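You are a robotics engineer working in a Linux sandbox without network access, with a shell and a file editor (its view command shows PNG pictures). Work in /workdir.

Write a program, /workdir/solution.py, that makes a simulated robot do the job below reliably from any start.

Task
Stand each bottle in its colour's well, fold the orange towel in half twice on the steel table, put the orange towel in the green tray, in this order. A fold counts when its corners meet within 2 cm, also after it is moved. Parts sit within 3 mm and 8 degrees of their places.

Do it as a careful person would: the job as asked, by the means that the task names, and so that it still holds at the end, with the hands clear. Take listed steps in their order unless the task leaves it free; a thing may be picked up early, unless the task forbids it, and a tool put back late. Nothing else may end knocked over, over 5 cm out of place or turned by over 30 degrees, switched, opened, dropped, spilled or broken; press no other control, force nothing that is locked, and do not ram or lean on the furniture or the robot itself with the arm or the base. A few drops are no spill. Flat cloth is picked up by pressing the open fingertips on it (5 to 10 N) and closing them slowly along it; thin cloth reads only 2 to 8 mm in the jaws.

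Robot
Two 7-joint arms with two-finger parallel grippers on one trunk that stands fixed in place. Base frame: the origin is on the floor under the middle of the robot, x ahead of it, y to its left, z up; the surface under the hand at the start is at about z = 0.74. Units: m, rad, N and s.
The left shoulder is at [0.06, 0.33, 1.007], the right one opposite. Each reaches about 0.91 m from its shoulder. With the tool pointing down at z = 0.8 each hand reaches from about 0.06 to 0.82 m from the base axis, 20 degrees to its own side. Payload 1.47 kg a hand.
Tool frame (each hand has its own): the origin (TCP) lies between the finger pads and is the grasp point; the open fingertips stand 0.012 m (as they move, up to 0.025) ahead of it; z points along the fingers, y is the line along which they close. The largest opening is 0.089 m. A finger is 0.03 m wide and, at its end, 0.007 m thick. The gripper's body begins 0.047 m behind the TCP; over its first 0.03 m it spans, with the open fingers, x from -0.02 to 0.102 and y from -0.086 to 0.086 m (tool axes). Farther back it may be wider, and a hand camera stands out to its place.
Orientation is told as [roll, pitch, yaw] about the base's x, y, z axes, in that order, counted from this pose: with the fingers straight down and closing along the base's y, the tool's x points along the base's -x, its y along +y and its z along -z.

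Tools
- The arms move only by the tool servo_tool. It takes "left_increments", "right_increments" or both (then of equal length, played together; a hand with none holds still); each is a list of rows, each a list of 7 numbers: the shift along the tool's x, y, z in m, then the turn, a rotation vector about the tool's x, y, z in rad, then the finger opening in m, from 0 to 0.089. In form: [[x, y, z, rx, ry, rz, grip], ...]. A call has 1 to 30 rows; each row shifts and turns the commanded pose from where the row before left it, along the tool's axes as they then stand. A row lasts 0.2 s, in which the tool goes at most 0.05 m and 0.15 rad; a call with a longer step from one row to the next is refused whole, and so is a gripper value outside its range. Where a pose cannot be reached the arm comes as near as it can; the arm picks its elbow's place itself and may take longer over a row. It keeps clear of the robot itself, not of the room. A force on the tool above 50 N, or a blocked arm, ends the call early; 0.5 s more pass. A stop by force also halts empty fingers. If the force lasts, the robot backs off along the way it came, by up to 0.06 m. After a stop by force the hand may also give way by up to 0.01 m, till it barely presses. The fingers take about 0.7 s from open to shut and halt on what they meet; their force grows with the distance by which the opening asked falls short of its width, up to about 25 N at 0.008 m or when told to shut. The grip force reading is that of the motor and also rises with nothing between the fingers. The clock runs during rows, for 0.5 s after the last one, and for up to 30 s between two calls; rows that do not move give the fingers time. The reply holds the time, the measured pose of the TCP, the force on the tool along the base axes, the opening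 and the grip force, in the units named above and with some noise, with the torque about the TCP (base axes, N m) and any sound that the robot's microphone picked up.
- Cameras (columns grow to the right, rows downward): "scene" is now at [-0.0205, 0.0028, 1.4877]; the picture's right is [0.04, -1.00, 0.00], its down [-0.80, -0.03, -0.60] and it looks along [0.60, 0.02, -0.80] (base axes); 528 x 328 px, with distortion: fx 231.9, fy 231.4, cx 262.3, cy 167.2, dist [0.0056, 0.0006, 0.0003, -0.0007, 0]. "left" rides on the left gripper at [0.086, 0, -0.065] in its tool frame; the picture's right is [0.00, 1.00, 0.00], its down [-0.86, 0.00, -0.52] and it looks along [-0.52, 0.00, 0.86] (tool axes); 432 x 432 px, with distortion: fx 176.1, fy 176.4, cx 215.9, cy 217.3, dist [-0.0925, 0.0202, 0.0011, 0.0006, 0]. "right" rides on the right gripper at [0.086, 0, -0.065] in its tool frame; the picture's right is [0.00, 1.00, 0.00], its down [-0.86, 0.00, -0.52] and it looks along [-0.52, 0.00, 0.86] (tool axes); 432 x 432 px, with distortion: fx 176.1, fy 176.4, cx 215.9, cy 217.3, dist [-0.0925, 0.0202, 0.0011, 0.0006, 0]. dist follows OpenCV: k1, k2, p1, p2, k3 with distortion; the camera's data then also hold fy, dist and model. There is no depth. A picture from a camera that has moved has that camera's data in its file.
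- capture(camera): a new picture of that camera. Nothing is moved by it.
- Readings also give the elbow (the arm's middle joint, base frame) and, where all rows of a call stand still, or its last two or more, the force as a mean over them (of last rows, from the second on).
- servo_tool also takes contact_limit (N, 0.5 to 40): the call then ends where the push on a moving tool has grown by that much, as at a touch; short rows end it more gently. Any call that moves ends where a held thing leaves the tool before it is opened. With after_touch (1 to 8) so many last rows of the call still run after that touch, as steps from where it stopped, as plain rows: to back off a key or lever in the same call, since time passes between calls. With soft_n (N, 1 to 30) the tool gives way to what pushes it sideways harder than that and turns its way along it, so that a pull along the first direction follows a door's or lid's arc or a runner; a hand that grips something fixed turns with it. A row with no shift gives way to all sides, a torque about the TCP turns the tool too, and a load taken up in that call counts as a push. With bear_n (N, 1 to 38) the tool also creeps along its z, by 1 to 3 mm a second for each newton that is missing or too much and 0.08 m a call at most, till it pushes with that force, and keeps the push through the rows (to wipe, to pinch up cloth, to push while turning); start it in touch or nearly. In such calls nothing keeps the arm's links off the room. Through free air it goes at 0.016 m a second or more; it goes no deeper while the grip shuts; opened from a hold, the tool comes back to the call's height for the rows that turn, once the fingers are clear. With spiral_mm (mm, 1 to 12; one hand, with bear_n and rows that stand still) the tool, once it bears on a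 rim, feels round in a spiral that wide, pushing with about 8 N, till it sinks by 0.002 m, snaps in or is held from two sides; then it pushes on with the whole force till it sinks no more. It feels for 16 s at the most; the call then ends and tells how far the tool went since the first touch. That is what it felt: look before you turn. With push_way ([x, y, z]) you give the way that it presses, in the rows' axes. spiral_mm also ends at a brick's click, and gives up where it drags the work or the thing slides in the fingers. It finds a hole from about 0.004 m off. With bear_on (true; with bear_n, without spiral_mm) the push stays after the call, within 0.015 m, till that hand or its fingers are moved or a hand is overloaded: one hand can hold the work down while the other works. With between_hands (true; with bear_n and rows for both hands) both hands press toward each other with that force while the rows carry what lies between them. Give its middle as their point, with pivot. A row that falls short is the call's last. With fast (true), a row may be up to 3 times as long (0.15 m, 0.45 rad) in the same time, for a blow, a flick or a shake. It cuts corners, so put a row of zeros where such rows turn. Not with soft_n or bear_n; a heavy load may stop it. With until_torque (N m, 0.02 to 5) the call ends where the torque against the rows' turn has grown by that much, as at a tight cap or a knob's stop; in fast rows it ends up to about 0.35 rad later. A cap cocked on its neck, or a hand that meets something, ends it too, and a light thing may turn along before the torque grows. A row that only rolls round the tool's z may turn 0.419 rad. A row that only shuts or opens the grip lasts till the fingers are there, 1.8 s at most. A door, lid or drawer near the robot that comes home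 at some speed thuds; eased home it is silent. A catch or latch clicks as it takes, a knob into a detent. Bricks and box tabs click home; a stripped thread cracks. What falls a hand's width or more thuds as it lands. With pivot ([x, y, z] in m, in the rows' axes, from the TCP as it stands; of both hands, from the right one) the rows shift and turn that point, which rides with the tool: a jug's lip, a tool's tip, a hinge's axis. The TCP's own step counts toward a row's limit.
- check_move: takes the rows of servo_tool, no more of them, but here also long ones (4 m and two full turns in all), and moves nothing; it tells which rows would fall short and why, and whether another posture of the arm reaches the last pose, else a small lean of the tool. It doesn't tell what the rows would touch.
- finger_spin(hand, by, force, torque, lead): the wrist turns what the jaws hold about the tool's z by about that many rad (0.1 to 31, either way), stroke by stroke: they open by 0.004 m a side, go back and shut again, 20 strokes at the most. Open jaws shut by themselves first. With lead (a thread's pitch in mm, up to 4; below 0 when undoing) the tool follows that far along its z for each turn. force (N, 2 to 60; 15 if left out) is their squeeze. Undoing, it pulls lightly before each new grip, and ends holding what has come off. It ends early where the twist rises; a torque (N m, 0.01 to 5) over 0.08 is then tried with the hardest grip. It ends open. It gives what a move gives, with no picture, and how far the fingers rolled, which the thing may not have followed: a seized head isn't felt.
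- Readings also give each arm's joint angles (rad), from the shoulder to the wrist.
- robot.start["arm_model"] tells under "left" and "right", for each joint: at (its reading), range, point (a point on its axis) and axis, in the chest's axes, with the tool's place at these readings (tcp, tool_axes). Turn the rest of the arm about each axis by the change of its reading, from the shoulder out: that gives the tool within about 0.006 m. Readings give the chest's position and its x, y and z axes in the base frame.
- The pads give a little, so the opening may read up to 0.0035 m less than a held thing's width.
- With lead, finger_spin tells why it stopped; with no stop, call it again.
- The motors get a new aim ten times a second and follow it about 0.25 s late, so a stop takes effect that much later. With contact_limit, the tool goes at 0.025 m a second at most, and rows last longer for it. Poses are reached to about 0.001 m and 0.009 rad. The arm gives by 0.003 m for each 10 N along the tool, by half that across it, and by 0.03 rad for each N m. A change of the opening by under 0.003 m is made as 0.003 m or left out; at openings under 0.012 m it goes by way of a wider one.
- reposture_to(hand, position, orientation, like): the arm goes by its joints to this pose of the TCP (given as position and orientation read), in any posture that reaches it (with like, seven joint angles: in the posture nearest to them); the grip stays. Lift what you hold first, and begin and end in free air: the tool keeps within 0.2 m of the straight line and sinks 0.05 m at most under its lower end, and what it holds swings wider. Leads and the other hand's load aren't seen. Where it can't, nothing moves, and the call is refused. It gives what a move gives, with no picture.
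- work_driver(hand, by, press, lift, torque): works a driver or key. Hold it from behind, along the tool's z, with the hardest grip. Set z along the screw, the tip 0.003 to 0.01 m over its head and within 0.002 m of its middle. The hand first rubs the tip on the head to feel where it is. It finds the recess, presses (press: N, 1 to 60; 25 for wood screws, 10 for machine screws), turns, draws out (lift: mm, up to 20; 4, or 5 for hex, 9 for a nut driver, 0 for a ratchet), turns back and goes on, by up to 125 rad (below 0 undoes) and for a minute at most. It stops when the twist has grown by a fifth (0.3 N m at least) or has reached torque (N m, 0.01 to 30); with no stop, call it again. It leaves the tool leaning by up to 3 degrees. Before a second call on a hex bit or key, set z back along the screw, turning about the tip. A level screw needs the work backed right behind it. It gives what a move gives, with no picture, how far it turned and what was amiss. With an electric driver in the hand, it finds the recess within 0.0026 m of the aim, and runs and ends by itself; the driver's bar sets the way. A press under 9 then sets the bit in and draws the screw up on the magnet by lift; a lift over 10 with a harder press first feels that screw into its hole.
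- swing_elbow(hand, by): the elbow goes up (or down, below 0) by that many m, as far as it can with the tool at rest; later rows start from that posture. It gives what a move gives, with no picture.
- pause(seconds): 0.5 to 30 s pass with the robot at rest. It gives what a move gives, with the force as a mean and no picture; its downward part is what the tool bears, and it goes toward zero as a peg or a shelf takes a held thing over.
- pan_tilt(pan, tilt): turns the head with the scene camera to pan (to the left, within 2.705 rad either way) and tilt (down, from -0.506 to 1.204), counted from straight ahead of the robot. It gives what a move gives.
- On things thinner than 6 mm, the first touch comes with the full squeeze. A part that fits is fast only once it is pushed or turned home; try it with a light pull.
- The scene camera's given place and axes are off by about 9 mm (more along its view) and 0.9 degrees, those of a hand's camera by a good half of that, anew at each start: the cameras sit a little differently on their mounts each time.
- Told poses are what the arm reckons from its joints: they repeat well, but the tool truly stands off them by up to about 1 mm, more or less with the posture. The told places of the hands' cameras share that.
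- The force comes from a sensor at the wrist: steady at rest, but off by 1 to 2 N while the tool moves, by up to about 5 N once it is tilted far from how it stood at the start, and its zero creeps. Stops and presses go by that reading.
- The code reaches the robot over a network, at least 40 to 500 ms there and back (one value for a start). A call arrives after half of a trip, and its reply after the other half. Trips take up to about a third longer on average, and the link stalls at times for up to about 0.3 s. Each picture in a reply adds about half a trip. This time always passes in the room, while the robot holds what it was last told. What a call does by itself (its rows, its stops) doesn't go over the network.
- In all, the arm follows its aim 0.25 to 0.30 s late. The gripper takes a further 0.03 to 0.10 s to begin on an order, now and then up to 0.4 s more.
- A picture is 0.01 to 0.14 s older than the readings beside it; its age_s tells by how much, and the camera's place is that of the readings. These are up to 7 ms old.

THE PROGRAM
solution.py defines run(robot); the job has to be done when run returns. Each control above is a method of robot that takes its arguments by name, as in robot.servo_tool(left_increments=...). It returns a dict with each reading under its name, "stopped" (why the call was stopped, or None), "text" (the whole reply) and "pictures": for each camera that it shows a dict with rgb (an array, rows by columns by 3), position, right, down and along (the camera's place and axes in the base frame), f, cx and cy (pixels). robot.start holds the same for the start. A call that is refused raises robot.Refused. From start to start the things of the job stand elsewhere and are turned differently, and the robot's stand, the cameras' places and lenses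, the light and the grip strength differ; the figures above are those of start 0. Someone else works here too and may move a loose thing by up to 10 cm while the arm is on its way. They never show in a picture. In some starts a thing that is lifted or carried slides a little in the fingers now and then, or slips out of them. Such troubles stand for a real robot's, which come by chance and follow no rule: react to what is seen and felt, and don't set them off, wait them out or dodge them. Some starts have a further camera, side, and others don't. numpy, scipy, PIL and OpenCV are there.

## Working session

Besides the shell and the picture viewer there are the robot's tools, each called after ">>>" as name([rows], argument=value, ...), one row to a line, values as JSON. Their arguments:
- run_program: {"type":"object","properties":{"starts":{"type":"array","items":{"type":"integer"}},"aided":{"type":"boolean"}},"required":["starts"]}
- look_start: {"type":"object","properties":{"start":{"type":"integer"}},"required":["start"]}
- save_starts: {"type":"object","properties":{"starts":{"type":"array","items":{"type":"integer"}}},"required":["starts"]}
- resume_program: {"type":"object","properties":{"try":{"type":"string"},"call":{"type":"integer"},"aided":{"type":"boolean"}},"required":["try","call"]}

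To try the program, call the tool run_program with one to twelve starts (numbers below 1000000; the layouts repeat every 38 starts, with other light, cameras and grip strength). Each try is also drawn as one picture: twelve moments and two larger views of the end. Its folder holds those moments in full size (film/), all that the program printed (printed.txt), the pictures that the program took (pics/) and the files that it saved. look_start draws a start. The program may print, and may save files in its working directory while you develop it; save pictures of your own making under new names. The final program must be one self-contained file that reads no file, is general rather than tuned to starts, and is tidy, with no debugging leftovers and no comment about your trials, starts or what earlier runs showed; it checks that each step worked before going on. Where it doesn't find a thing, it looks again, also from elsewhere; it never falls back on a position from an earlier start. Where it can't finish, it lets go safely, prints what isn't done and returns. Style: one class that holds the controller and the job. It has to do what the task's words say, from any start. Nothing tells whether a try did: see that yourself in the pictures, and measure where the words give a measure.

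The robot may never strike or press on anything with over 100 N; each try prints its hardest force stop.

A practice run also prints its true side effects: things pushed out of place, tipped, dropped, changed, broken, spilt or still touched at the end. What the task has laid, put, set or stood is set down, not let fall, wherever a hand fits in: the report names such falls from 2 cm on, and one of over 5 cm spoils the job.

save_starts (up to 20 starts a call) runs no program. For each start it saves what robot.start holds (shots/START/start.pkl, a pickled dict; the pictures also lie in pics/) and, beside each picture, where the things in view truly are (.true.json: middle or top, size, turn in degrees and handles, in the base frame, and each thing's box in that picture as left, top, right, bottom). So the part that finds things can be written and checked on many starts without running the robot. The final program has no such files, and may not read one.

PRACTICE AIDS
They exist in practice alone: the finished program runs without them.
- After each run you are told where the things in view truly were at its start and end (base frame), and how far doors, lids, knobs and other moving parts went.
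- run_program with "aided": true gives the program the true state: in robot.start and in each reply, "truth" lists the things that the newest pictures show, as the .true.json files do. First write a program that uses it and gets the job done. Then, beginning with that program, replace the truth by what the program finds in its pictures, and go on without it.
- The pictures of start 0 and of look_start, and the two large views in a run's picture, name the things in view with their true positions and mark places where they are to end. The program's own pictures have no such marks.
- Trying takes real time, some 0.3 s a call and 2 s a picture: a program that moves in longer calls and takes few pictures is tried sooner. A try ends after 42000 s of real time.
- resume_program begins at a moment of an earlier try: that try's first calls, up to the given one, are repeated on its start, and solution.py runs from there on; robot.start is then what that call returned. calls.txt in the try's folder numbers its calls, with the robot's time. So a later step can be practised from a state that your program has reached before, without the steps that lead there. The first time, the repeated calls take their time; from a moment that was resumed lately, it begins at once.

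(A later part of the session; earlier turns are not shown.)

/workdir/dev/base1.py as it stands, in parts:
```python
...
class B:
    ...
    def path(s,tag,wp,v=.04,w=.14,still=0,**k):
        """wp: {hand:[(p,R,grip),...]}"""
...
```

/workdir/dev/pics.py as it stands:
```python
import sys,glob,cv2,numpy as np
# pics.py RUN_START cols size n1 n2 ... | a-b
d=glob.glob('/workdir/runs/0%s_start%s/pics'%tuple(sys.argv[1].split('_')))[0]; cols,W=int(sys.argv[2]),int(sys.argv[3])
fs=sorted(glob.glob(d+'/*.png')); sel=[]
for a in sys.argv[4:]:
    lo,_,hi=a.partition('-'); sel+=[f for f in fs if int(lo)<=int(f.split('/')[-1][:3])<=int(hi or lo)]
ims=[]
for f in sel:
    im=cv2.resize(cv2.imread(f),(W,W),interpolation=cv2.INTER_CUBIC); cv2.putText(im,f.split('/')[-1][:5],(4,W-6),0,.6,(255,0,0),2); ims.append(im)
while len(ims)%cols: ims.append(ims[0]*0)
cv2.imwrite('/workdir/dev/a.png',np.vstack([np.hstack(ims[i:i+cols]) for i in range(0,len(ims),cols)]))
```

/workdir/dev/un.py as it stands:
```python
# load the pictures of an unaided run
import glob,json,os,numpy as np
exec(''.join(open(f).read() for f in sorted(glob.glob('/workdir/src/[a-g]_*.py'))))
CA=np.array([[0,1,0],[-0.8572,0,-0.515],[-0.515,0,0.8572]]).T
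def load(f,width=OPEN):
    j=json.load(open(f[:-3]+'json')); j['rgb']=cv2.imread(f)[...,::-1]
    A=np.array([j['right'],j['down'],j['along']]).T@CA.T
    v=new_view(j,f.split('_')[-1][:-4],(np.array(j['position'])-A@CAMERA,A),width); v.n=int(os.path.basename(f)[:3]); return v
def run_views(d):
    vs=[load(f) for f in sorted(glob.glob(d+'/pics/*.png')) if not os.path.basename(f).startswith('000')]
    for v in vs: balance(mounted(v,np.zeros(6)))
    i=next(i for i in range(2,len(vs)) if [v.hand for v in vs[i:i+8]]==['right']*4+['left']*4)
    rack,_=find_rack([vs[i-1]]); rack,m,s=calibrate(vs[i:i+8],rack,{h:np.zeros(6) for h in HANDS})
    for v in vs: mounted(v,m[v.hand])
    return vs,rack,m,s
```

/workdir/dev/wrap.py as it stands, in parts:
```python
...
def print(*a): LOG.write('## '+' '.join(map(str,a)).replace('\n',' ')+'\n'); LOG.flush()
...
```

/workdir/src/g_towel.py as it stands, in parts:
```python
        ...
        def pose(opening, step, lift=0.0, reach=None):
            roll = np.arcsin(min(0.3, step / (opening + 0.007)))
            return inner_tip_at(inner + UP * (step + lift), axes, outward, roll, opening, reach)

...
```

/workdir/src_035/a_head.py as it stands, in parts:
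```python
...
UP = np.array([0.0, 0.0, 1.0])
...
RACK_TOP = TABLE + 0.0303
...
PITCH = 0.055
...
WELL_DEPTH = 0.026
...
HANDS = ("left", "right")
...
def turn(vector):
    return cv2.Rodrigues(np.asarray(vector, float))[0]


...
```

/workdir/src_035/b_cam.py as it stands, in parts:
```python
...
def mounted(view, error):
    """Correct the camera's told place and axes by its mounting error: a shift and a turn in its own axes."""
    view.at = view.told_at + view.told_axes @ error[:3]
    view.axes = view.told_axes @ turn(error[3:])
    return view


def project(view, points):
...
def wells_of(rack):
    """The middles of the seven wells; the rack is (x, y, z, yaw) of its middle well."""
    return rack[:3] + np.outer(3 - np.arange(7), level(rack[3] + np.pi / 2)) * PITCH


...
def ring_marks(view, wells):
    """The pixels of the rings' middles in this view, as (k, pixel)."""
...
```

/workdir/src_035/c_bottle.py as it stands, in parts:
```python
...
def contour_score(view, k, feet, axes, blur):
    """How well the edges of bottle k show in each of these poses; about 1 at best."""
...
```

View /workdir/dev/a.png

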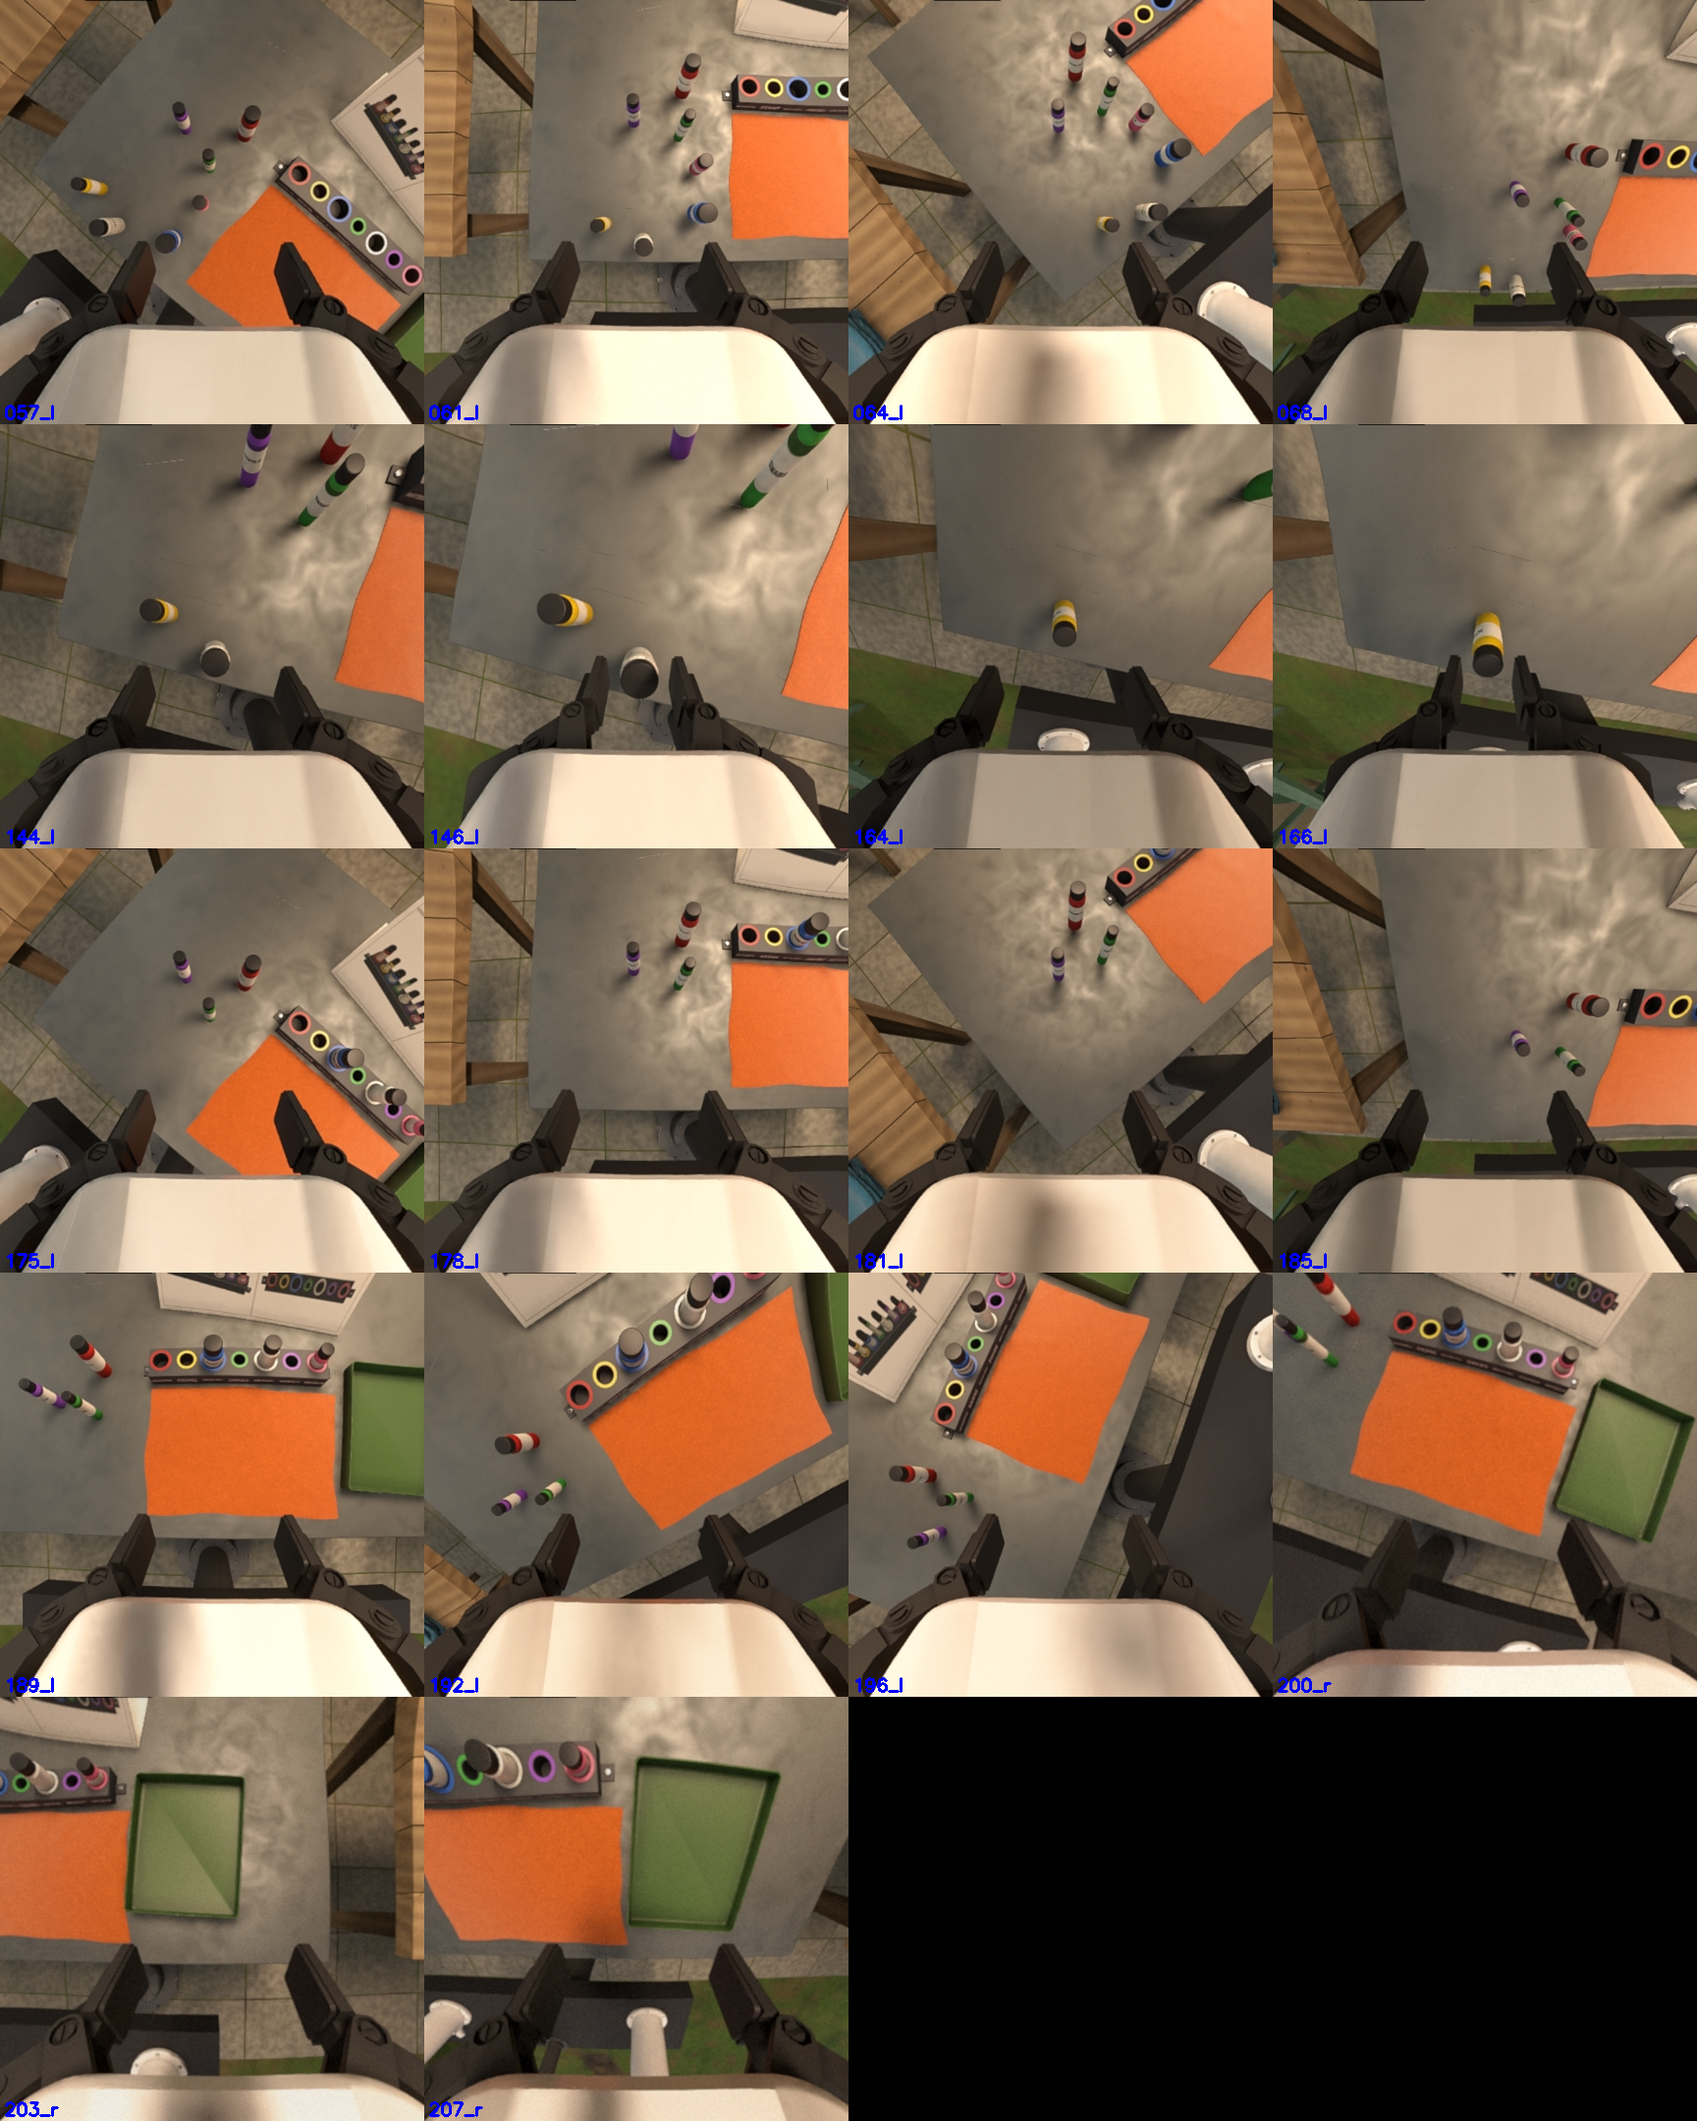

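```bash
cd /workdir; awk '$1>=138 && $1<=156' runs/035_start416916/calls.txt | tr '\n' ';'; echo; cat > /tmp/t.py <<'EOF'
import sys; sys.path.insert(0,'/workdir/dev')
from un import *
np.set_printoptions(precision=2,suppress=True,linewidth=200)
for s in (757635,18104,67553):
    d=f'/workdir/runs/035_start{s}'
    vs,rack,m,sup=run_views(d); print(s,(rack*1000).round(1),{h:(m[h]*1000).round(1) for h in m})
    i=next(i for i in range(2,len(vs)) if [v.hand for v in vs[i:i+8]]==['right']*4+['left']*4)
    W=wells_of(rack)
    for v in vs[i:i+8]:
        j=json.load(open(glob.glob(d+'/pics/%03d_*.json'%v.n)[0]))
        print('  ',v.n,v.hand[0],j['age_s'],' '.join('%d(%.1f,%.1f)'%(k,*(p-project(v,W[k]))) for k,p in ring_marks(v,W)))
EOF
python3 /tmp/t.py; python3 dev/pics.py 35_757635 4 432 21-43
```

```text
138 251.3 s servo_tool;139 253.2 s servo_tool;140 255.6 s servo_tool;141 257.4 s reposture_to;142 261.2 s reposture_to;143 262.3 s servo_tool;144 262.4 s capture;145 265.3 s reposture_to;146 266.4 s servo_tool;147 266.5 s capture;148 269.4 s reposture_to;149 270.4 s servo_tool;150 270.6 s capture;151 273.2 s reposture_to;152 274.6 s servo_tool;153 274.7 s capture;154 276.8 s servo_tool;155 279.4 s reposture_to;156 280.5 s servo_tool;
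757635 [789.   52.  773.8   4.8] {'left': array([ -0.2,  -0.1,  -6. ,  -1.7,   3.3, -11.1]), 'right': array([  3.6,  -2.3,   1.1, -16.5,  -3.4,   6.7])}
   24 r 0.03 0(-0.4,0.6) 1(-0.2,0.2) 2(0.1,0.1) 3(0.1,-0.0) 4(0.1,0.2) 5(-0.1,0.5) 6(-0.3,1.0)
   26 r 0.043 0(-0.2,-0.4) 1(-0.5,-0.5) 2(-0.6,-0.6) 3(-0.7,-0.6) 4(-0.7,-0.7) 5(-0.5,-0.6) 6(-0.2,-0.5)
   29 r 0.046 0(0.3,0.8) 1(0.4,0.8) 2(0.5,0.5) 3(0.8,0.3) 4(1.3,0.1) 5(1.7,-0.1)
   31 r 0.015 0(0.2,0.2) 1(0.1,0.0) 2(0.1,-0.1) 3(-0.0,-0.1) 4(0.0,-0.1) 5(0.1,-0.1) 6(0.1,-0.2)
   35 l 0.029 0(-0.5,0.1) 1(-0.6,0.2) 2(-0.4,-0.1) 3(-0.4,-0.2) 4(-0.2,0.0) 5(-0.1,0.2) 6(0.0,0.3)
   38 l 0.042 0(1.0,-0.1) 1(0.8,-0.0) 2(0.9,0.1) 3(0.8,0.1) 4(0.8,0.1) 5(0.9,0.1) 6(0.9,0.2)
   40 l 0.041 1(-0.1,0.3) 2(-0.1,-0.0) 3(0.0,-0.3) 4(-0.1,-0.2) 5(-0.0,-0.3)
   43 l 0.037 0(0.0,-0.1) 1(0.0,-0.1) 2(-0.1,-0.1) 3(-0.1,-0.2) 4(-0.2,-0.0) 5(-0.2,-0.0) 6(-0.2,0.0)
18104 [790.8 -49.5 770.1  -1.1] {'left': array([-5.1,  5.6,  1.4, -4. , -0.8,  2.3]), 'right': array([ 5.2,  0.9, -0.9, -3.1,  2. , -3.3])}
   24 r 0.099 0(0.1,0.1) 1(0.0,0.2) 2(-0.1,0.2) 3(-0.1,0.3) 4(-0.0,0.3) 5(-0.1,0.2) 6(-0.0,0.1)
   26 r 0.109 0(-0.0,-0.0) 1(0.0,0.0) 2(-0.0,-0.0) 3(0.1,-0.0) 4(0.1,-0.1) 5(0.1,-0.2) 6(0.1,-0.2)
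   29 r 0.105 0(0.2,-0.2) 1(0.1,-0.3) 2(0.2,-0.2) 3(0.0,-0.1) 4(-0.0,-0.0) 5(-0.1,0.1)
   31 r 0.105 0(-0.1,0.0) 1(-0.1,-0.0) 2(-0.1,0.0) 3(-0.1,0.0) 4(-0.1,-0.0) 5(-0.1,-0.1) 6(-0.2,-0.1)
   35 l 0.108 0(0.3,0.2) 1(0.2,0.1) 2(0.3,-0.0) 3(0.2,-0.1) 4(0.2,-0.2) 5(0.2,-0.1) 6(0.4,0.1)
   38 l 0.094 0(-1.0,0.0) 1(-0.6,-0.0) 2(-0.3,-0.1) 3(-0.1,-0.2) 4(-0.0,-0.1) 5(-0.1,-0.1) 6(-0.1,-0.0)
   40 l 0.104 1(0.1,-0.4) 2(-0.0,0.1) 3(-0.1,0.2) 4(-0.1,0.4) 5(-0.1,0.4)
   43 l 0.104 
67553 [740.  -49.5 770.8  -1.9] {'left': array([-2.7,  4.3,  7.2, -3.7,  4.7,  7.3]), 'right': array([ 0.6,  0.6, -1.3, -1.1,  9. , -4.5])}
   24 r 0.04 0(0.4,-0.4) 1(0.3,-0.1) 2(0.2,0.0) 3(0.1,0.1) 4(0.0,0.1) 5(-0.0,0.1) 6(-0.0,0.0)
   26 r 0.027 0(-0.7,-0.0) 2(-0.6,0.1) 3(-0.4,0.1) 4(-0.3,0.1) 5(-0.4,-0.0) 6(-0.4,-0.2)
   29 r 0.037 0(0.2,-0.1) 1(0.1,0.1) 2(0.3,0.0) 3(0.3,-0.0) 4(0.3,-0.1) 5(0.4,-0.2)
   31 r 0.028 0(0.0,0.1) 1(-0.0,-0.0) 2(-0.1,0.0) 3(-0.1,0.1) 4(-0.1,0.1) 5(-0.1,-0.0) 6(-0.2,0.0)
   35 l 0.047 0(-0.3,0.0) 1(-0.3,0.1) 2(-0.1,-0.1) 3(-0.3,0.0) 4(-0.0,-0.0) 5(0.1,0.1) 6(0.2,0.6)
   38 l 0.024 0(-0.0,-0.0) 1(0.1,-0.1) 2(0.2,-0.0) 3(0.1,-0.2) 4(0.2,-0.1) 5(0.1,-0.1) 6(-0.0,-0.0)
   40 l 0.024 1(-0.0,0.2) 2(0.0,0.2) 3(0.1,0.1) 4(0.2,0.1) 5(0.2,-0.0) 6(0.1,-0.1)
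   43 l 0.031 0(-0.0,-0.2) 1(-0.1,-0.2) 2(-0.0,-0.2) 3(-0.1,-0.2) 4(-0.1,0.0) 5(-0.2,-0.1) 6(-0.2,0.1)
```

View /workdir/dev/a.png

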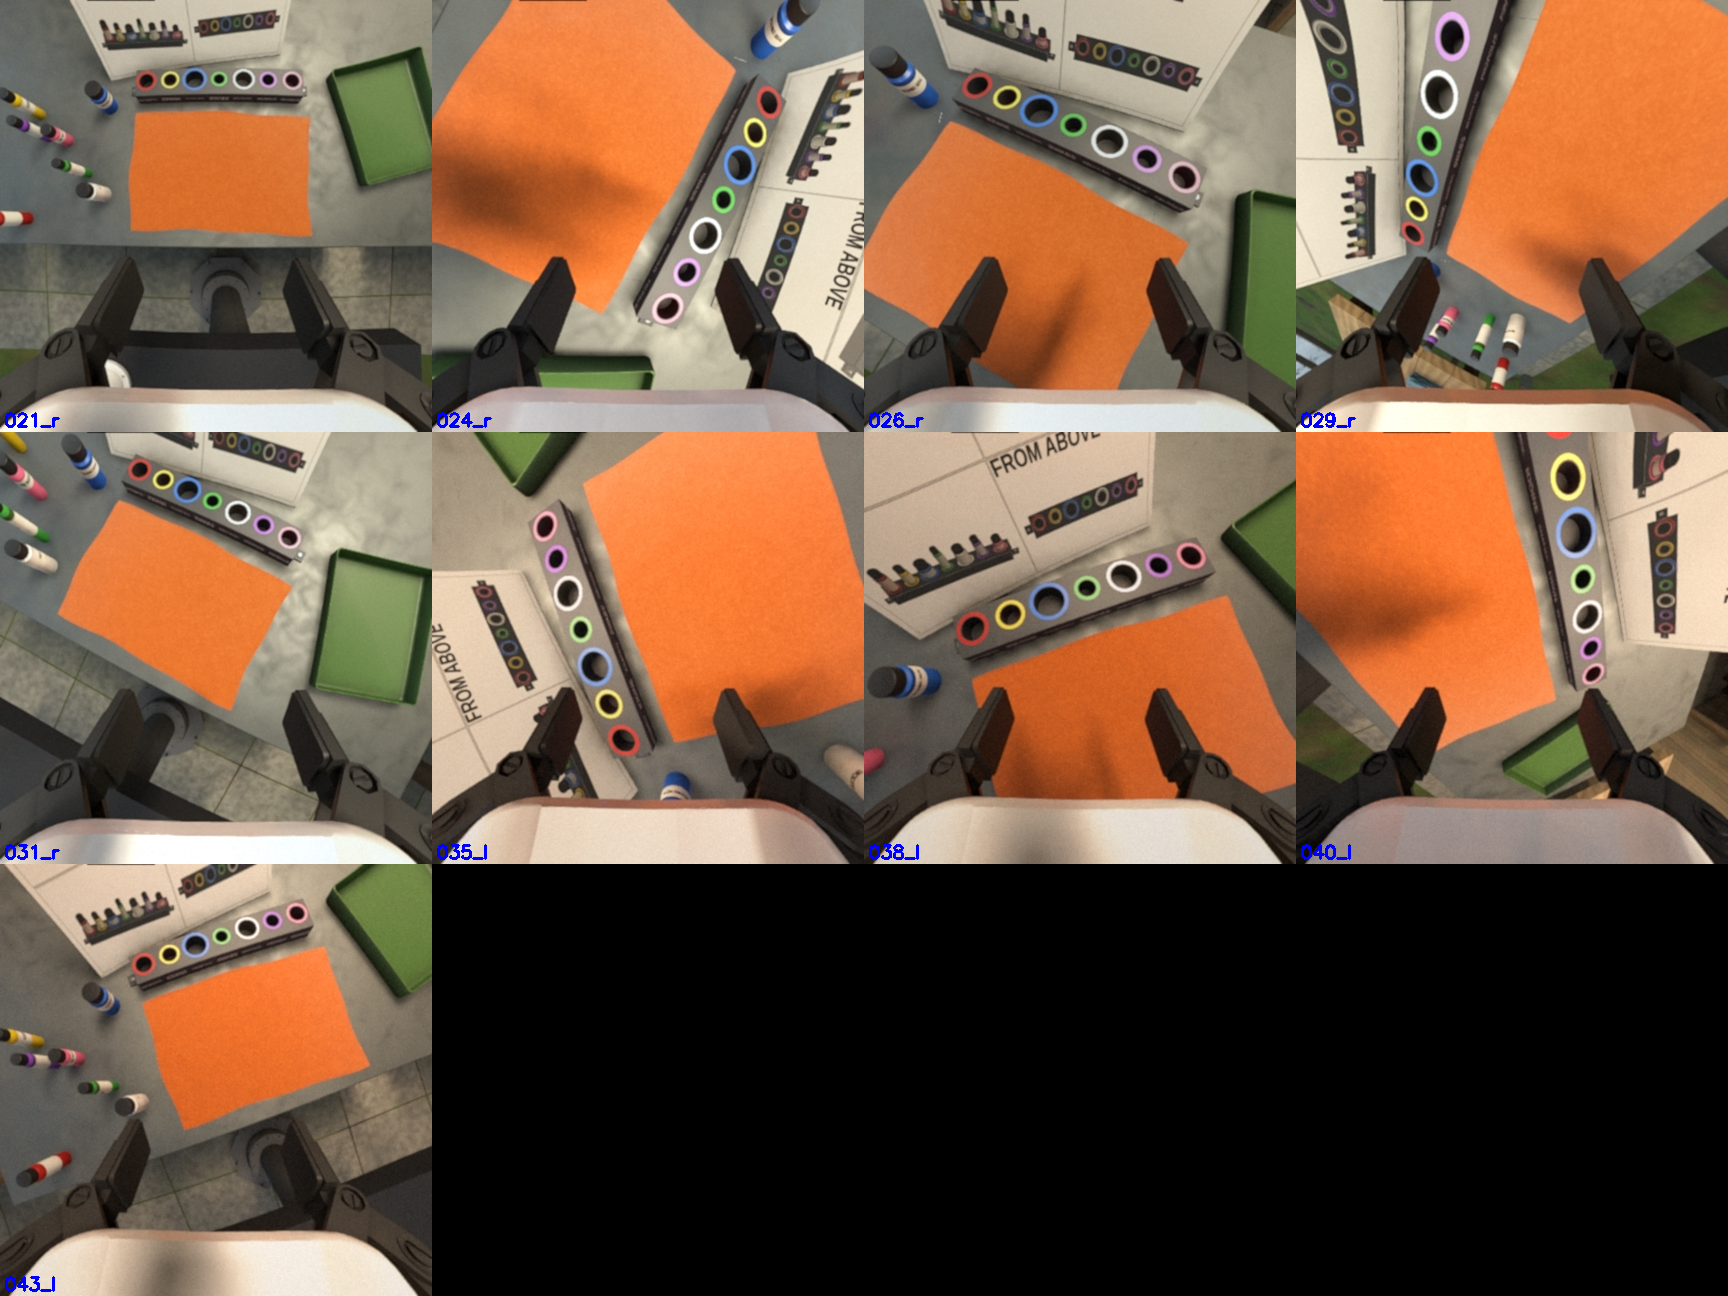

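```bash
cd /workdir; cat > /tmp/t.py <<'EOF'
import sys; sys.path.insert(0,'/workdir/dev')
from un import *
from multiprocessing import Pool
np.set_printoptions(precision=1,suppress=True,linewidth=200)
def one(d):
    vs,rack,m,sup=run_views(d); out=[]
    i=next(i for i in range(2,len(vs)) if [v.hand for v in vs[i:i+8]]==['right']*4+['left']*4)
    cal=vs[i:i+8]; W=wells_of(rack)
    marks=[(v,k,p) for v in cal for k,p in ring_marks(v,W)]
    seat=[v for v in vs if v.hand=='right' and abs(v.pose[0][2]-.96)<.004 and abs(np.arctan2(v.pose[1][0,2],-v.pose[1][2,2])-.74)<.03][:1]
    for v in cal+seat: v.l0=v.lens.copy(); v.d0=v.dist.copy()
    true=np.array([round((rack[0]-.69)/.05)*.05+.69,round(rack[1]/.05)*.05,RACK_TOP,0])
    for name,zs,ls in (('now',None,[1e-7]*4),('zfix',1e-6,[1e-7]*4),('f',1e-6,[.01,1e-7,1e-7,1e-7]),('f+c+k',1e-6,[.01,2,2,.005])):
        lee=np.r_[zs or .0002,np.tile([.005]*3+[.009]*3+list(ls),2)]
        def app(s):
            for v in cal+seat:
                e=s[4:].reshape(2,10)[HANDS.index(v.hand)]; mounted(v,e[:6]); v.lens=v.l0.copy(); v.lens[[0,1],[0,1]]*=1+e[6]; v.lens[:2,2]+=e[7:9]; v.dist=v.d0+[e[9],0,0,0,0]
            return wells_of(s[:4])
        def mis(s):
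            W=app(s); return np.r_[np.ravel([project(v,W[k])-p for v,k,p in marks]),.2*np.r_[s[2]-RACK_TOP,s[4:]]/lee]
        s0=np.r_[rack[:2],RACK_TOP,0,np.zeros(20)]
        f=least_squares(mis,s0,loss='soft_l1',f_scale=.3,x_scale=np.r_[.001,.001,lee[0],.001,lee[1:]]); W=app(f.x)
        sc=[contour_score(seat[0],k,(W[k]-UP*WELL_DEPTH)[None],UP,.8)[0] for k in range(7)]
        out.append('%s %s rms%.2f s%.2f%s'%(name,((f.x[:4]-true)*1000),np.sqrt((f.fun[:2*len(marks)]**2).mean()),np.median(sc),' f%s'%(f.x[[10,20]]*1000) if name[0]=='f' else ''))
    return d[-6:]+' '+' | '.join(out)
with Pool(4) as p: print('\n'.join(p.map(one,sorted(glob.glob('/workdir/runs/035_start*')))))
EOF
nproc; python3 /tmp/t.py; grep -h -o '"f": [0-9.]*, "cx": [0-9.]*' runs/035_start*/pics/000_right.json | sort | uniq -c
```

```text
2
t18104 now [ 0.8  0.5 -0.2 -1.1] rms0.20 s0.92 | zfix [ 0.8  0.5 -0.  -1.2] rms0.20 s0.92 | f [ 0.7  0.4 -0.  -1.1] rms0.19 s0.91 f[-7.8  0.4] | f+c+k [ 0.8  0.5 -0.   0.5] rms0.18 s0.92 f[-12.3  -4.1]
190654 now [-1.2 -1.3 -0.7 -0.6] rms0.12 s0.80 | zfix [-1.4 -1.3 -0.  -0.5] rms0.15 s0.81 | f [-1.4 -1.2 -0.  -0.4] rms0.15 s0.81 f[ 0.2 -2.4] | f+c+k [-1.3 -1.2 -0.  -0.1] rms0.13 s0.82 f[-1.8 -7.1]
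358800 now [ 0.1  0.1 -0.5  1.2] rms0.16 s0.90 | zfix [-0.1  0.1 -0.   1.2] rms0.18 s0.90 | f [-0.   0.  -0.   1.1] rms0.17 s0.91 f[-7.6  0.8] | f+c+k [-0.   0.2 -0.   3.7] rms0.13 s0.93 f[-9.  -5.6]
416916 now [-1.7 -0.3  1.  -0.3] rms0.10 s0.68 | zfix [-1.5 -0.2  0.  -0.4] rms0.17 s0.65 | f [-1.5 -0.3  0.  -0.3] rms0.15 s0.66 f[9.  4.4] | f+c+k [-1.5 -0.2  0.   0.2] rms0.14 s0.67 f[9.8 2.2]
512412 now [-0.2 -0.6 -1.4 -1.3] rms0.13 s0.77 | zfix [-0.5 -0.6 -0.  -1. ] rms0.22 s0.80 | f [-0.5 -0.6 -0.  -1.1] rms0.21 s0.80 f[-4.6 -1.9] | f+c+k [-0.5 -0.6 -0.  -1.3] rms0.20 s0.82 f[-7.7 -4.7]
513161 now [-0.7 -1.1  0.  -0.7] rms0.10 s0.89 | zfix [-0.7 -1.1  0.  -0.7] rms0.10 s0.89 | f [-0.7 -1.1  0.  -0.8] rms0.10 s0.89 f[1.1 2.2] | f+c+k [-0.7 -1.1  0.  -0.9] rms0.09 s0.89 f[1.5 0.2]
553049 now [-0.2  1.1 -0.2 -3. ] rms0.12 s0.91 | zfix [-0.2  1.1 -0.  -3. ] rms0.13 s0.92 | f [-0.2  1.  -0.  -3. ] rms0.12 s0.91 f[-2.8  0.7] | f+c+k [-0.3  1.1 -0.  -1.9] rms0.10 s0.91 f[-2.5 -0.8]
t60790 now [-1.1  0.2  0.2 -2.3] rms0.16 s0.83 | zfix [-1.1  0.2  0.  -2.2] rms0.17 s0.82 | f [-1.1  0.2  0.  -2.1] rms0.16 s0.82 f[ 5.1 -0.2] | f+c+k [-1.   0.5  0.   1.3] rms0.12 s0.81 f[ 5.8 -2.2]
608571 now [-0.5 -0.3 -0.2 -0.9] rms0.23 s0.85 | zfix [-0.6 -0.3 -0.  -0.9] rms0.23 s0.85 | f [-0.6 -0.4 -0.  -0.8] rms0.23 s0.85 f[1.  4.8] | f+c+k [-0.6 -0.2 -0.   2. ] rms0.19 s0.85 f[ 2.5 -4.2]
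t67553 now [-0.   0.5  0.5 -1.9] rms0.19 s0.65 | zfix [ 0.1  0.4  0.  -2.1] rms0.21 s0.63 | f [ 0.1  0.5  0.  -1.8] rms0.20 s0.63 f[ 6.6 -1.6] | f+c+k [0.  0.7 0.  0.9] rms0.16 s0.60 f[ 6.1 -1.3]
757635 now [-1.   2.   3.5  4.8] rms0.44 s0.37 | zfix [-0.2  1.2  0.  -0.4] rms0.63 s0.36 | f [-0.3  1.   0.  -1.3] rms0.59 s0.39 f[ 8.6 24.4] | f+c+k [-0.5  1.3  0.   0.6] rms0.55 s0.39 f[ 7.9 25.2]
823346 now [-1.7  0.5  0.3 -3.6] rms0.14 s0.74 | zfix [-1.7  0.5  0.  -3.7] rms0.15 s0.74 | f [-1.7  0.4  0.  -3.7] rms0.15 s0.74 f[-0.   3.5] | f+c+k [-1.7  0.5  0.  -3. ] rms0.15 s0.74 f[0.9 2.3]
     12 "f": 176.1, "cx": 215.9
```

```bash
cd /workdir; cat > /tmp/t.py <<'EOF'
import sys; sys.path.insert(0,'/workdir/dev')
from un import *
np.set_printoptions(precision=1,suppress=True,linewidth=200)
def one(d):
    vs,rack,m,sup=run_views(d); out=[]
    i=next(i for i in range(2,len(vs)) if [v.hand for v in vs[i:i+8]]==['right']*4+['left']*4)
    cal=vs[i:i+8]; W=wells_of(rack)
    seat=[v for v in vs if v.hand=='right' and abs(v.pose[0][2]-.96)<.004 and abs(np.arctan2(v.pose[1][0,2],-v.pose[1][2,2])-.74)<.03][:1]
    true=np.array([round((rack[0]-.69)/.05)*.05+.69,round(rack[1]/.05)*.05,RACK_TOP,0,0])
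    for h in HANDS:
      marks=[(v,k,p) for v in cal if v.hand==h for k,p in ring_marks(v,W)]
      for name,zs,ts in (('zfree',1,1e-6),('z+tilt',1,1)):
        lee=np.r_[zs,ts,[.005]*3+[.009]*3]
        def app(s):
            for v in cal+seat:
                if v.hand==h: mounted(v,s[5:])
            return wells_of(s[:4])+np.outer(3-np.arange(7),UP)*PITCH*s[4]
        def mis(s):
            W=app(s); return np.r_[np.ravel([project(v,W[k])-p for v,k,p in marks]),.2*np.r_[s[2]-RACK_TOP,s[4:]]/lee]
        f=least_squares(mis,np.r_[rack[:2],RACK_TOP,0,np.zeros(7)],loss='soft_l1',f_scale=.3,x_scale=np.r_[.001,.001,.001,.001,min(ts,.001),[.001]*6]); W=app(f.x)
        sc=[contour_score(seat[0],k,(W[k]-UP*WELL_DEPTH)[None],UP,.8)[0] for k in range(7)]
        print(d[-6:],h,name,(f.x[:5]-true)*1000,f.x[5:]*1000,'rms%.2f'%np.sqrt((f.fun[:2*len(marks)]**2).mean()),'s%.2f'%np.median(sc) if h=='right' else '')
for s in (757635,67553,416916,512412): one(f'/workdir/runs/035_start{s}')
EOF
python3 /tmp/t.py
```

```text
757635 left zfree [ 0.2 -0.  -1.2 -4.7  0. ] [ 0.2 -0.6 -1.2  0.8  0.5 -3.4] rms0.08 
757635 left z+tilt [ 0.1 -0.1 -1.1 -4.   2.1] [ 0.3 -0.6 -1.2  0.7 -0.  -3. ] rms0.07 
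757635 right zfree [-1.8  3.   4.8 17.5 -0. ] [  2.4  -1.6   0.4 -14.2   2.8  -3.4] rms0.37 s0.37
757635 right z+tilt [ -2.3   3.6   4.9  12.3 -11.1] [  1.9  -1.7   1.  -14.    5.1  -5.7] rms0.31 s0.38
t67553 left zfree [ 0.2  0.2  0.2 -3.4  0. ] [-2.6  4.3  7.3 -3.3  3.9  8.6] rms0.12 
t67553 left z+tilt [-0.   0.   0.7 -2.2  4.2] [-2.3  4.3  7.1 -3.4  2.7  9.4] rms0.08 
t67553 right zfree [ 0.1  1.3 -1.2  1.4  0. ] [ 0.4  0.4  0.8  0.1 10.  -7.6] rms0.13 s0.56
t67553 right z+tilt [ 0.2  1.2 -1.5  2.   2.2] [ 0.6  0.4  0.9  0.2  9.3 -7.2] rms0.12 s0.55
416916 left zfree [-1.7 -0.2  1.7 -0.1 -0. ] [ -0.3   3.9 -16.7   1.   -9.5  -6.6] rms0.06 
416916 left z+tilt [-1.7 -0.2  1.6 -0.3 -1. ] [ -0.4   3.9 -16.6   1.   -9.2  -6.8] rms0.06 
416916 right zfree [-1.7 -0.1  0.7 -0.3 -0. ] [-1.3  3.5  7.2 -9.5 -1.8  0.9] rms0.09 s0.66
416916 right z+tilt [-1.9 -0.   1.1 -1.1 -3.5] [-1.5  3.5  7.  -9.6 -0.9  0.2] rms0.05 s0.67
512412 left zfree [-0.4 -0.4 -1.1 -2.2  0. ] [-3.6 -1.4 11.4 -1.6 -0.9  4.7] rms0.10 
512412 left z+tilt [-0.6 -0.5 -0.6 -1.4  3.5] [-3.3 -1.4 11.2 -1.7 -2.   5.4] rms0.06 
512412 right zfree [-0.3 -0.9 -0.4 -0.5 -0. ] [-0.4 -1.8  2.9  0.7  1.2 -4.4] rms0.10 s0.82
512412 right z+tilt [-0.3 -0.9 -0.3 -0.7 -0.9] [-0.4 -1.8  2.8  0.7  1.4 -4.6] rms0.09 s0.82
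```

```bash
cd /workdir; cat > /tmp/t.py <<'EOF'
import sys; sys.path.insert(0,'/workdir/dev')
from un import *
np.set_printoptions(precision=1,suppress=True,linewidth=200)
d='/workdir/runs/035_start757635'
vs,rack,m,sup=run_views(d); W=wells_of(rack); T=wells_of(np.array([.79,.05,RACK_TOP,0]))
R=[v for v in vs if v.hand=='right']; marks={v.n:ring_marks(v,W) for v in R if v.n<100}
seat=[v for v in R if v.n in(275,278,281)]
print({n:len(x) for n,x in marks.items()})
def fit(ns):
    def mis(e): return np.r_[np.ravel([project(mounted(v,e),T[k])-p for v in R if v.n in ns for k,p in marks[v.n]]),.2*e/np.array([.005]*3+[.009]*3)]
    e=least_squares(mis,np.zeros(6),x_scale=.001).x
    print(ns,e*1000,' '.join('%d:%s'%(v.n,np.mean([p-project(mounted(v,e),T[k]) for k,p in marks[v.n]],0)) for v in R if marks.get(v.n)),'s',[round(np.median([contour_score(mounted(v,e),k,(T[k]-UP*WELL_DEPTH)[None],UP,.8)[0] for k in range(7)]),2) for v in seat])
for ns in ([24,26,29,31],[26,29,31],[24,29,31],[24,26,31],[24,26,29],[2,10,21,26,31]): fit(ns)
EOF
python3 /tmp/t.py; head -32 runs/035_start757635/calls.txt | tr '\n' ';'; echo; head -32 runs/035_start18104/calls.txt | tr '\n' ';'
```

```text
{2: 4, 10: 7, 21: 7, 24: 7, 26: 7, 29: 6, 31: 7, 86: 0, 88: 0}
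[24, 26, 29, 31] [  3.1  -4.    2.9 -22.3  -5.   20.1] 2:[ 2.1 -0.2] 10:[2.8 0.5] 21:[2.8 0.5] 24:[ 0.4 -0.2] 26:[-1.4 -1.5] 29:[0.6 1.7] 31:[0.4 0. ] s [np.float64(0.33), np.float64(0.21), np.float64(0.3)]
[26, 29, 31] [  2.4  -4.3   1.6 -24.7  -1.   19.7] 2:[2.6 0.4] 10:[3.2 0.5] 21:[3.1 0.5] 24:[ 1.1 -0. ] 26:[-1.1 -1.6] 29:[0.5 1.7] 31:[0.7 0. ] s [np.float64(0.24), np.float64(0.22), np.float64(0.2)]
[24, 29, 31] [  2.1  -5.5   2.4 -24.8  -4.7  20.9] 2:[ 1.9 -0.5] 10:[2.5 0.4] 21:[2.5 0.3] 24:[-0.1 -0.7] 26:[-2.  -2.1] 29:[-0.1  1. ] 31:[ 0.1 -0.2] s [np.float64(0.43), np.float64(0.25), np.float64(0.38)]
[24, 26, 31] [ 4.4  0.2  6.5 -9.7 -3.5 13. ] 2:[1.8 0.7] 10:[2.6 0.1] 21:[2.7 0.1] 24:[ 0.8 -0. ] 26:[-1.  0.] 29:[2.3 3.9] 31:[0.3 0.1] s [np.float64(0.4), np.float64(0.37), np.float64(0.31)]
[24, 26, 29] [  1.7  -5.    2.6 -26.1  -0.4  23.5] 2:[3.7 0.4] 10:[3.5 1. ] 21:[3.4 0.9] 24:[0.4 0. ] 26:[-1.2 -1.4] 29:[0.7 1.5] 31:[1.1 0.5] s [np.float64(0.26), np.float64(0.25), np.float64(0.17)]
[2, 10, 21, 26, 31] [ 11.3  -0.1   8.9  -6.6 -18.5  -1.2] 2:[-1.   0.8] 10:[1. 0.] 21:[1.1 0. ] 24:[ 1.9 -1.4] 26:[-0.3 -0.2] 29:[4.1 4.6] 31:[-1.  -0.1] s [np.float64(0.51), np.float64(0.49), np.float64(0.72)]
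1 3.6 s reposture_to;2 3.8 s capture;3 7.5 s reposture_to;4 7.7 s capture;5 9.9 s reposture_to;6 13.1 s reposture_to;7 15.1 s servo_tool;8 15.3 s capture;9 17.2 s reposture_to;10 19.0 s servo_tool;11 21.9 s servo_tool;12 23.5 s servo_tool;13 24.9 s servo_tool;14 26.3 s servo_tool;15 27.8 s reposture_to;16 28.9 s servo_tool;17 29.1 s capture;18 33.4 s servo_tool;19 33.6 s capture;20 37.0 s servo_tool;21 37.2 s capture;22 40.6 s servo_tool;23 40.9 s capture;24 44.4 s servo_tool;25 44.6 s capture;26 49.6 s reposture_to;27 53.5 s servo_tool;28 53.7 s capture;29 57.1 s servo_tool;30 57.3 s capture;31 60.8 s servo_tool;32 61.0 s capture;
1 3.5 s reposture_to;2 3.6 s capture;3 7.3 s reposture_to;4 7.4 s capture;5 9.5 s reposture_to;6 11.7 s reposture_to;7 12.8 s servo_tool;8 12.9 s capture;9 15.1 s reposture_to;10 16.5 s servo_tool;11 19.5 s servo_tool;12 21.0 s servo_tool;13 23.0 s servo_tool;14 24.3 s servo_tool;15 26.8 s reposture_to;16 27.8 s servo_tool;17 27.9 s capture;18 31.9 s servo_tool;19 32.0 s capture;20 35.4 s servo_tool;21 35.5 s capture;22 38.8 s servo_tool;23 39.0 s capture;24 42.3 s servo_tool;25 42.4 s capture;26 47.3 s reposture_to;27 51.3 s servo_tool;28 51.4 s capture;29 54.8 s servo_tool;30 54.9 s capture;31 58.2 s servo_tool;32 58.4 s capture;
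```

```bash
cd /workdir; cat > /tmp/t.py <<'EOF'
import sys; sys.path.insert(0,'/workdir/dev')
from un import *
np.set_printoptions(precision=1,suppress=True,linewidth=200)
d='/workdir/runs/035_start757635'
vs,rack,m,sup=run_views(d); W=wells_of(rack); T=wells_of(np.array([.79,.05,RACK_TOP,0]))
R=[v for v in vs if v.hand=='right' and v.n<40]; marks={v.n:ring_marks(v,W) for v in R}
for v in R: v.l0=v.lens.copy(); v.d0=v.dist.copy()
for name,lee in (('lens',[.05,.05,10,10,.05,.02]+[1e-7]*6),('base',[1e-7]*6+[.01]*3+[.02]*3)):
    lee=np.r_[[.005]*3+[.009]*3,lee]
    def app(e):
        for v in R:
            mounted(v,e[:6]); v.lens=v.l0+[[176*e[6],0,e[8]],[0,176*e[7],e[9]],[0,0,0]]; v.dist=v.d0+[e[10],e[11],0,0,0]
        return T[3]+(T-T[3])@turn(e[15:]).T+e[12:15]
    def mis(e):
        P=app(e); return np.r_[np.ravel([project(v,P[k])-p for v in R for k,p in marks[v.n]]),.2*e/lee]
    f=least_squares(mis,np.zeros(18),x_scale=lee); P=app(f.x)
    print(name,f.x*1000,'rms %.2f'%np.sqrt((f.fun[:-18]**2).mean()),' '.join('%d:%s'%(v.n,np.mean([p-project(v,P[k]) for k,p in marks[v.n]],0)) for v in R))
EOF
python3 /tmp/t.py; grep -h "calibrate_cameras (" runs/02[6-9]_*/log.txt runs/03[0-4]_*/log.txt | sed 's/.*(array(\[//; s/\]).*//' | awk -F, '{printf "%.1f/%.0f ", ($3-0.7703)*1000, $4*1000}'
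```

```text
lens [  11.     4.2   -7.1  -10.8    7.    18.7   44.9   52.1 7721.9 3722.9   -5.7   -0.1   -0.     0.     0.     0.     0.    -0. ] rms 1.00 2:[ 0.4 -0.1] 10:[0.6 0.3] 21:[0.6 0.3] 24:[ 0.7 -0.4] 26:[-1.5 -1.1] 29:[0.8 1.5] 31:[-1.4 -0.3]
base [  5.5  -0.4  -5.  -15.8 -10.3   4.4  -0.    0.    0.    0.   -0.   -0.   -3.5   0.2  10.8  -2.3  -0.   -0.5] rms 0.67 2:[-0.2  0.8] 10:[ 0.7 -0.2] 21:[ 0.8 -0.2] 24:[0.2 0.7] 26:[-1.1 -0.3] 29:[ 0.4 -0.1] 31:[-0.7 -0.4]
0.3/-0 1.5/-1 0.0/-2 0.1/0 0.8/-1 0.3/-1 -0.1/-1 0.7/-2 2.0/-2 0.2/0 0.2/0 0.1/-1 -0.1/-2 0.4/-2 0.2/-2 0.0/1 -0.5/-2 -3.7/1 -1.1/-1 0.0/-1 0.0/-2 -1.5/-2 -0.1/-2 -1.9/-3 0.4/-1 0.3/-2 2.7/3 1.0/-2 0.5/0 -0.8/-2 0.1/4 0.4/0 -2.1/-3 -1.0/-3 -0.8/1 0.1/0 0.1/1 0.3/-0 2.8/2 1.0/-1 0.5/1 -0.4/-1 0.4/2 0.4/-1 -2.0/-2 -0.8/-0 -0.1/1 -1.6/-2 
```

```bash
cd /workdir; awk '$1>=128 && $1<=141' runs/035_start416916/calls.txt | tr '\n' ';'; echo; cat > /tmp/s.py <<'EOF'
import glob,re,numpy as np
# slips in the logged runs: where the hand was, and where the bottle ended
seen=set()
for d in sorted(glob.glob('/workdir/runs/0*_start*/log.txt')):
    L=open(d).read().split('\n')
    for i,l in enumerate(L):
        if 'held thing left' in l and 'bottle' in l:
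            m=re.search(r'(\S+) ([lr]) .*p\[([^]]*)\]',l); prev=re.search(r'p\[([^]]*)\]',[x for x in L[:i] if ' p[' in x][-1]).group(1)
            name=next((re.search(r"'(\w+)'",x).group(1) for x in L[i:] if x.startswith('## move_bottle')),None)
            t=next((x.split(name)[1] for x in L[i:] if name and x.startswith('   T '+name)),'')
            row=re.search(r'row (\d+)',l)
            print(d[14:-8].replace('start',''),m.group(1)[:12],'row',row and row.group(1),np.round(eval(prev),2),np.round(eval(m.group(3)),2),name,t)
EOF
python3 /tmp/s.py
```

```text
128 232.8 s servo_tool;129 235.1 s servo_tool;130 237.0 s servo_tool;131 239.7 s servo_tool;132 242.6 s reposture_to;133 244.1 s servo_tool;134 244.2 s capture;135 245.8 s servo_tool;136 245.9 s capture;137 248.7 s servo_tool;138 251.3 s servo_tool;139 253.2 s servo_tool;140 255.6 s servo_tool;141 257.4 s reposture_to;
020_799 take_bottle< row 6 [0.66 0.37 0.8 ] [0.65 0.37 0.91] None 
020_799 travel<carry row None [0.51 0.21 0.96] [0.53 0.17 0.96] None 
020_799 travel<carry row None [0.55 0.3  0.96] [0.48 0.33 0.94] None 
020_801 travel<carry row None [0.52 0.42 0.95] [0.56 0.24 0.97] None 
020_823 take_bottle< row 6 [0.62 0.38 0.8 ] [0.62 0.38 0.9 ] None 
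020_831 travel<carry row None [0.53 0.43 0.95] [0.6  0.28 0.96] None 
021_838 carry_bottle row 19 [0.52 0.58 0.93] [0.55 0.21 0.95] None 
021_851 take_bottle< row 5 [0.44 0.2  0.8 ] [0.44 0.2  0.88] None 
021_851 take_bottle< row 6 [0.49 0.14 0.77] [0.49 0.14 0.89] None 
023_1010 take_bottle< row 5 [0.42 0.4  0.8 ] [0.42 0.39 0.89] yellow  [0.414,0.397,0.779,0.0]
023_1010 carry_bottle row 10 [0.42 0.4  0.92] [0.48 0.24 0.95] yellow  [0.403,0.299,0.766,0.081]
023_1011 carry_bottle row 7 [0.5  0.46 0.91] [0.46 0.37 0.95] pink  [0.476,0.38,0.761,0.092]
023_1015 carry_bottle row 5 [0.51 0.36 0.91] [0.52 0.3  0.96] white  [0.58,0.398,0.758,0.09]
023_851 take_bottle< row 5 [0.44 0.2  0.8 ] [0.44 0.2  0.88] pink  [0.443,0.204,0.772,0.0]
029_962 take_bottle< row 5 [0.52 0.29 0.8 ] [0.52 0.28 0.89] yellow  [0.563,0.28,0.754,0.09]
029_962 take_bottle< row 6 [0.57 0.28 0.77] [0.57 0.28 0.89] yellow  [0.53,0.278,0.754,0.09]
029_962 carry_bottle row 14 [0.69 0.43 0.93] [0.65 0.15 0.96] red  [0.647,0.202,0.784,0.0]
029_982 take_bottle< row 6 [0.56 0.15 0.8 ] [0.57 0.15 0.91] pink  [0.566,0.172,0.772,0.0]
029_985 take_bottle< row 6 [0.55 0.4  0.82] [0.55 0.4  0.93] green  [0.603,0.418,0.751,0.09]
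032_848 carry_bottle row 15 [0.68 0.43 0.93] [0.65 0.14 0.96] red  [0.717,0.181,0.756,0.09]
032_848 carry_bottle row 15 [0.74 0.18 0.89] [0.53 0.31 0.95] red  [0.463,0.202,0.756,0.09]
032_886 take_bottle< row 5 [0.62 0.42 0.79] [0.62 0.42 0.88] pink  [0.65,0.02,0.772,0.0]
032_886 carry_bottle row 9 [0.72 0.32 0.92] [0.65 0.22 0.96] purple  [0.676,0.22,0.753,0.09]
032_975 carry_bottle row 13 [0.69 0.39 0.91] [0.55 0.34 0.95] blue  [0.55,0.357,0.774,0.0]
032_975 carry_bottle row 8 [0.37 0.32 0.93] [0.43 0.27 0.95] red  [0.343,0.269,0.756,0.09]
033_582 take_bottle< row 5 [0.52 0.28 0.8 ] [0.52 0.28 0.89] yellow  [0.649,0.008,0.931,0.0]
033_620 carry_bottle row 8 [0.62 0.42 0.91] [0.56 0.3  0.96] pink  [0.479,0.354,0.755,0.09]
033_620 take_bottle< row 6 [0.48 0.35 0.77] [0.48 0.35 0.87] pink  [0.497,0.353,0.755,0.09]
033_620 carry_bottle row 7 [0.73 0.32 0.92] [0.62 0.28 0.96] purple  [0.58,0.396,0.753,0.09]
034_544 carry_bottle row 5 [0.61 0.42 0.91] [0.59 0.39 0.95] pink  [0.544,0.717,0.015,0.09]
034_594 carry_bottle row 6 [0.47 0.31 0.92] [0.52 0.23 0.95] yellow  [0.498,0.31,0.757,0.085]
034_597 carry_bottle row 5 [0.45 0.21 0.91] [0.47 0.16 0.95] pink  [0.495,0.131,0.755,0.09]
034_597 carry_bottle row 6 [0.51 0.37 0.91] [0.53 0.28 0.95] white  [0.449,0.323,0.758,0.09]
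034_708 set_down<mov row 4 [ 0.44 -0.24  0.92] [ 0.44 -0.24  0.83] pink  [0.444,-0.241,0.772,0.0]
034_708 set_down<mov row 3 [ 0.44 -0.24  0.83] [ 0.44 -0.24  0.83] pink  [0.444,-0.241,0.772,0.0]
```

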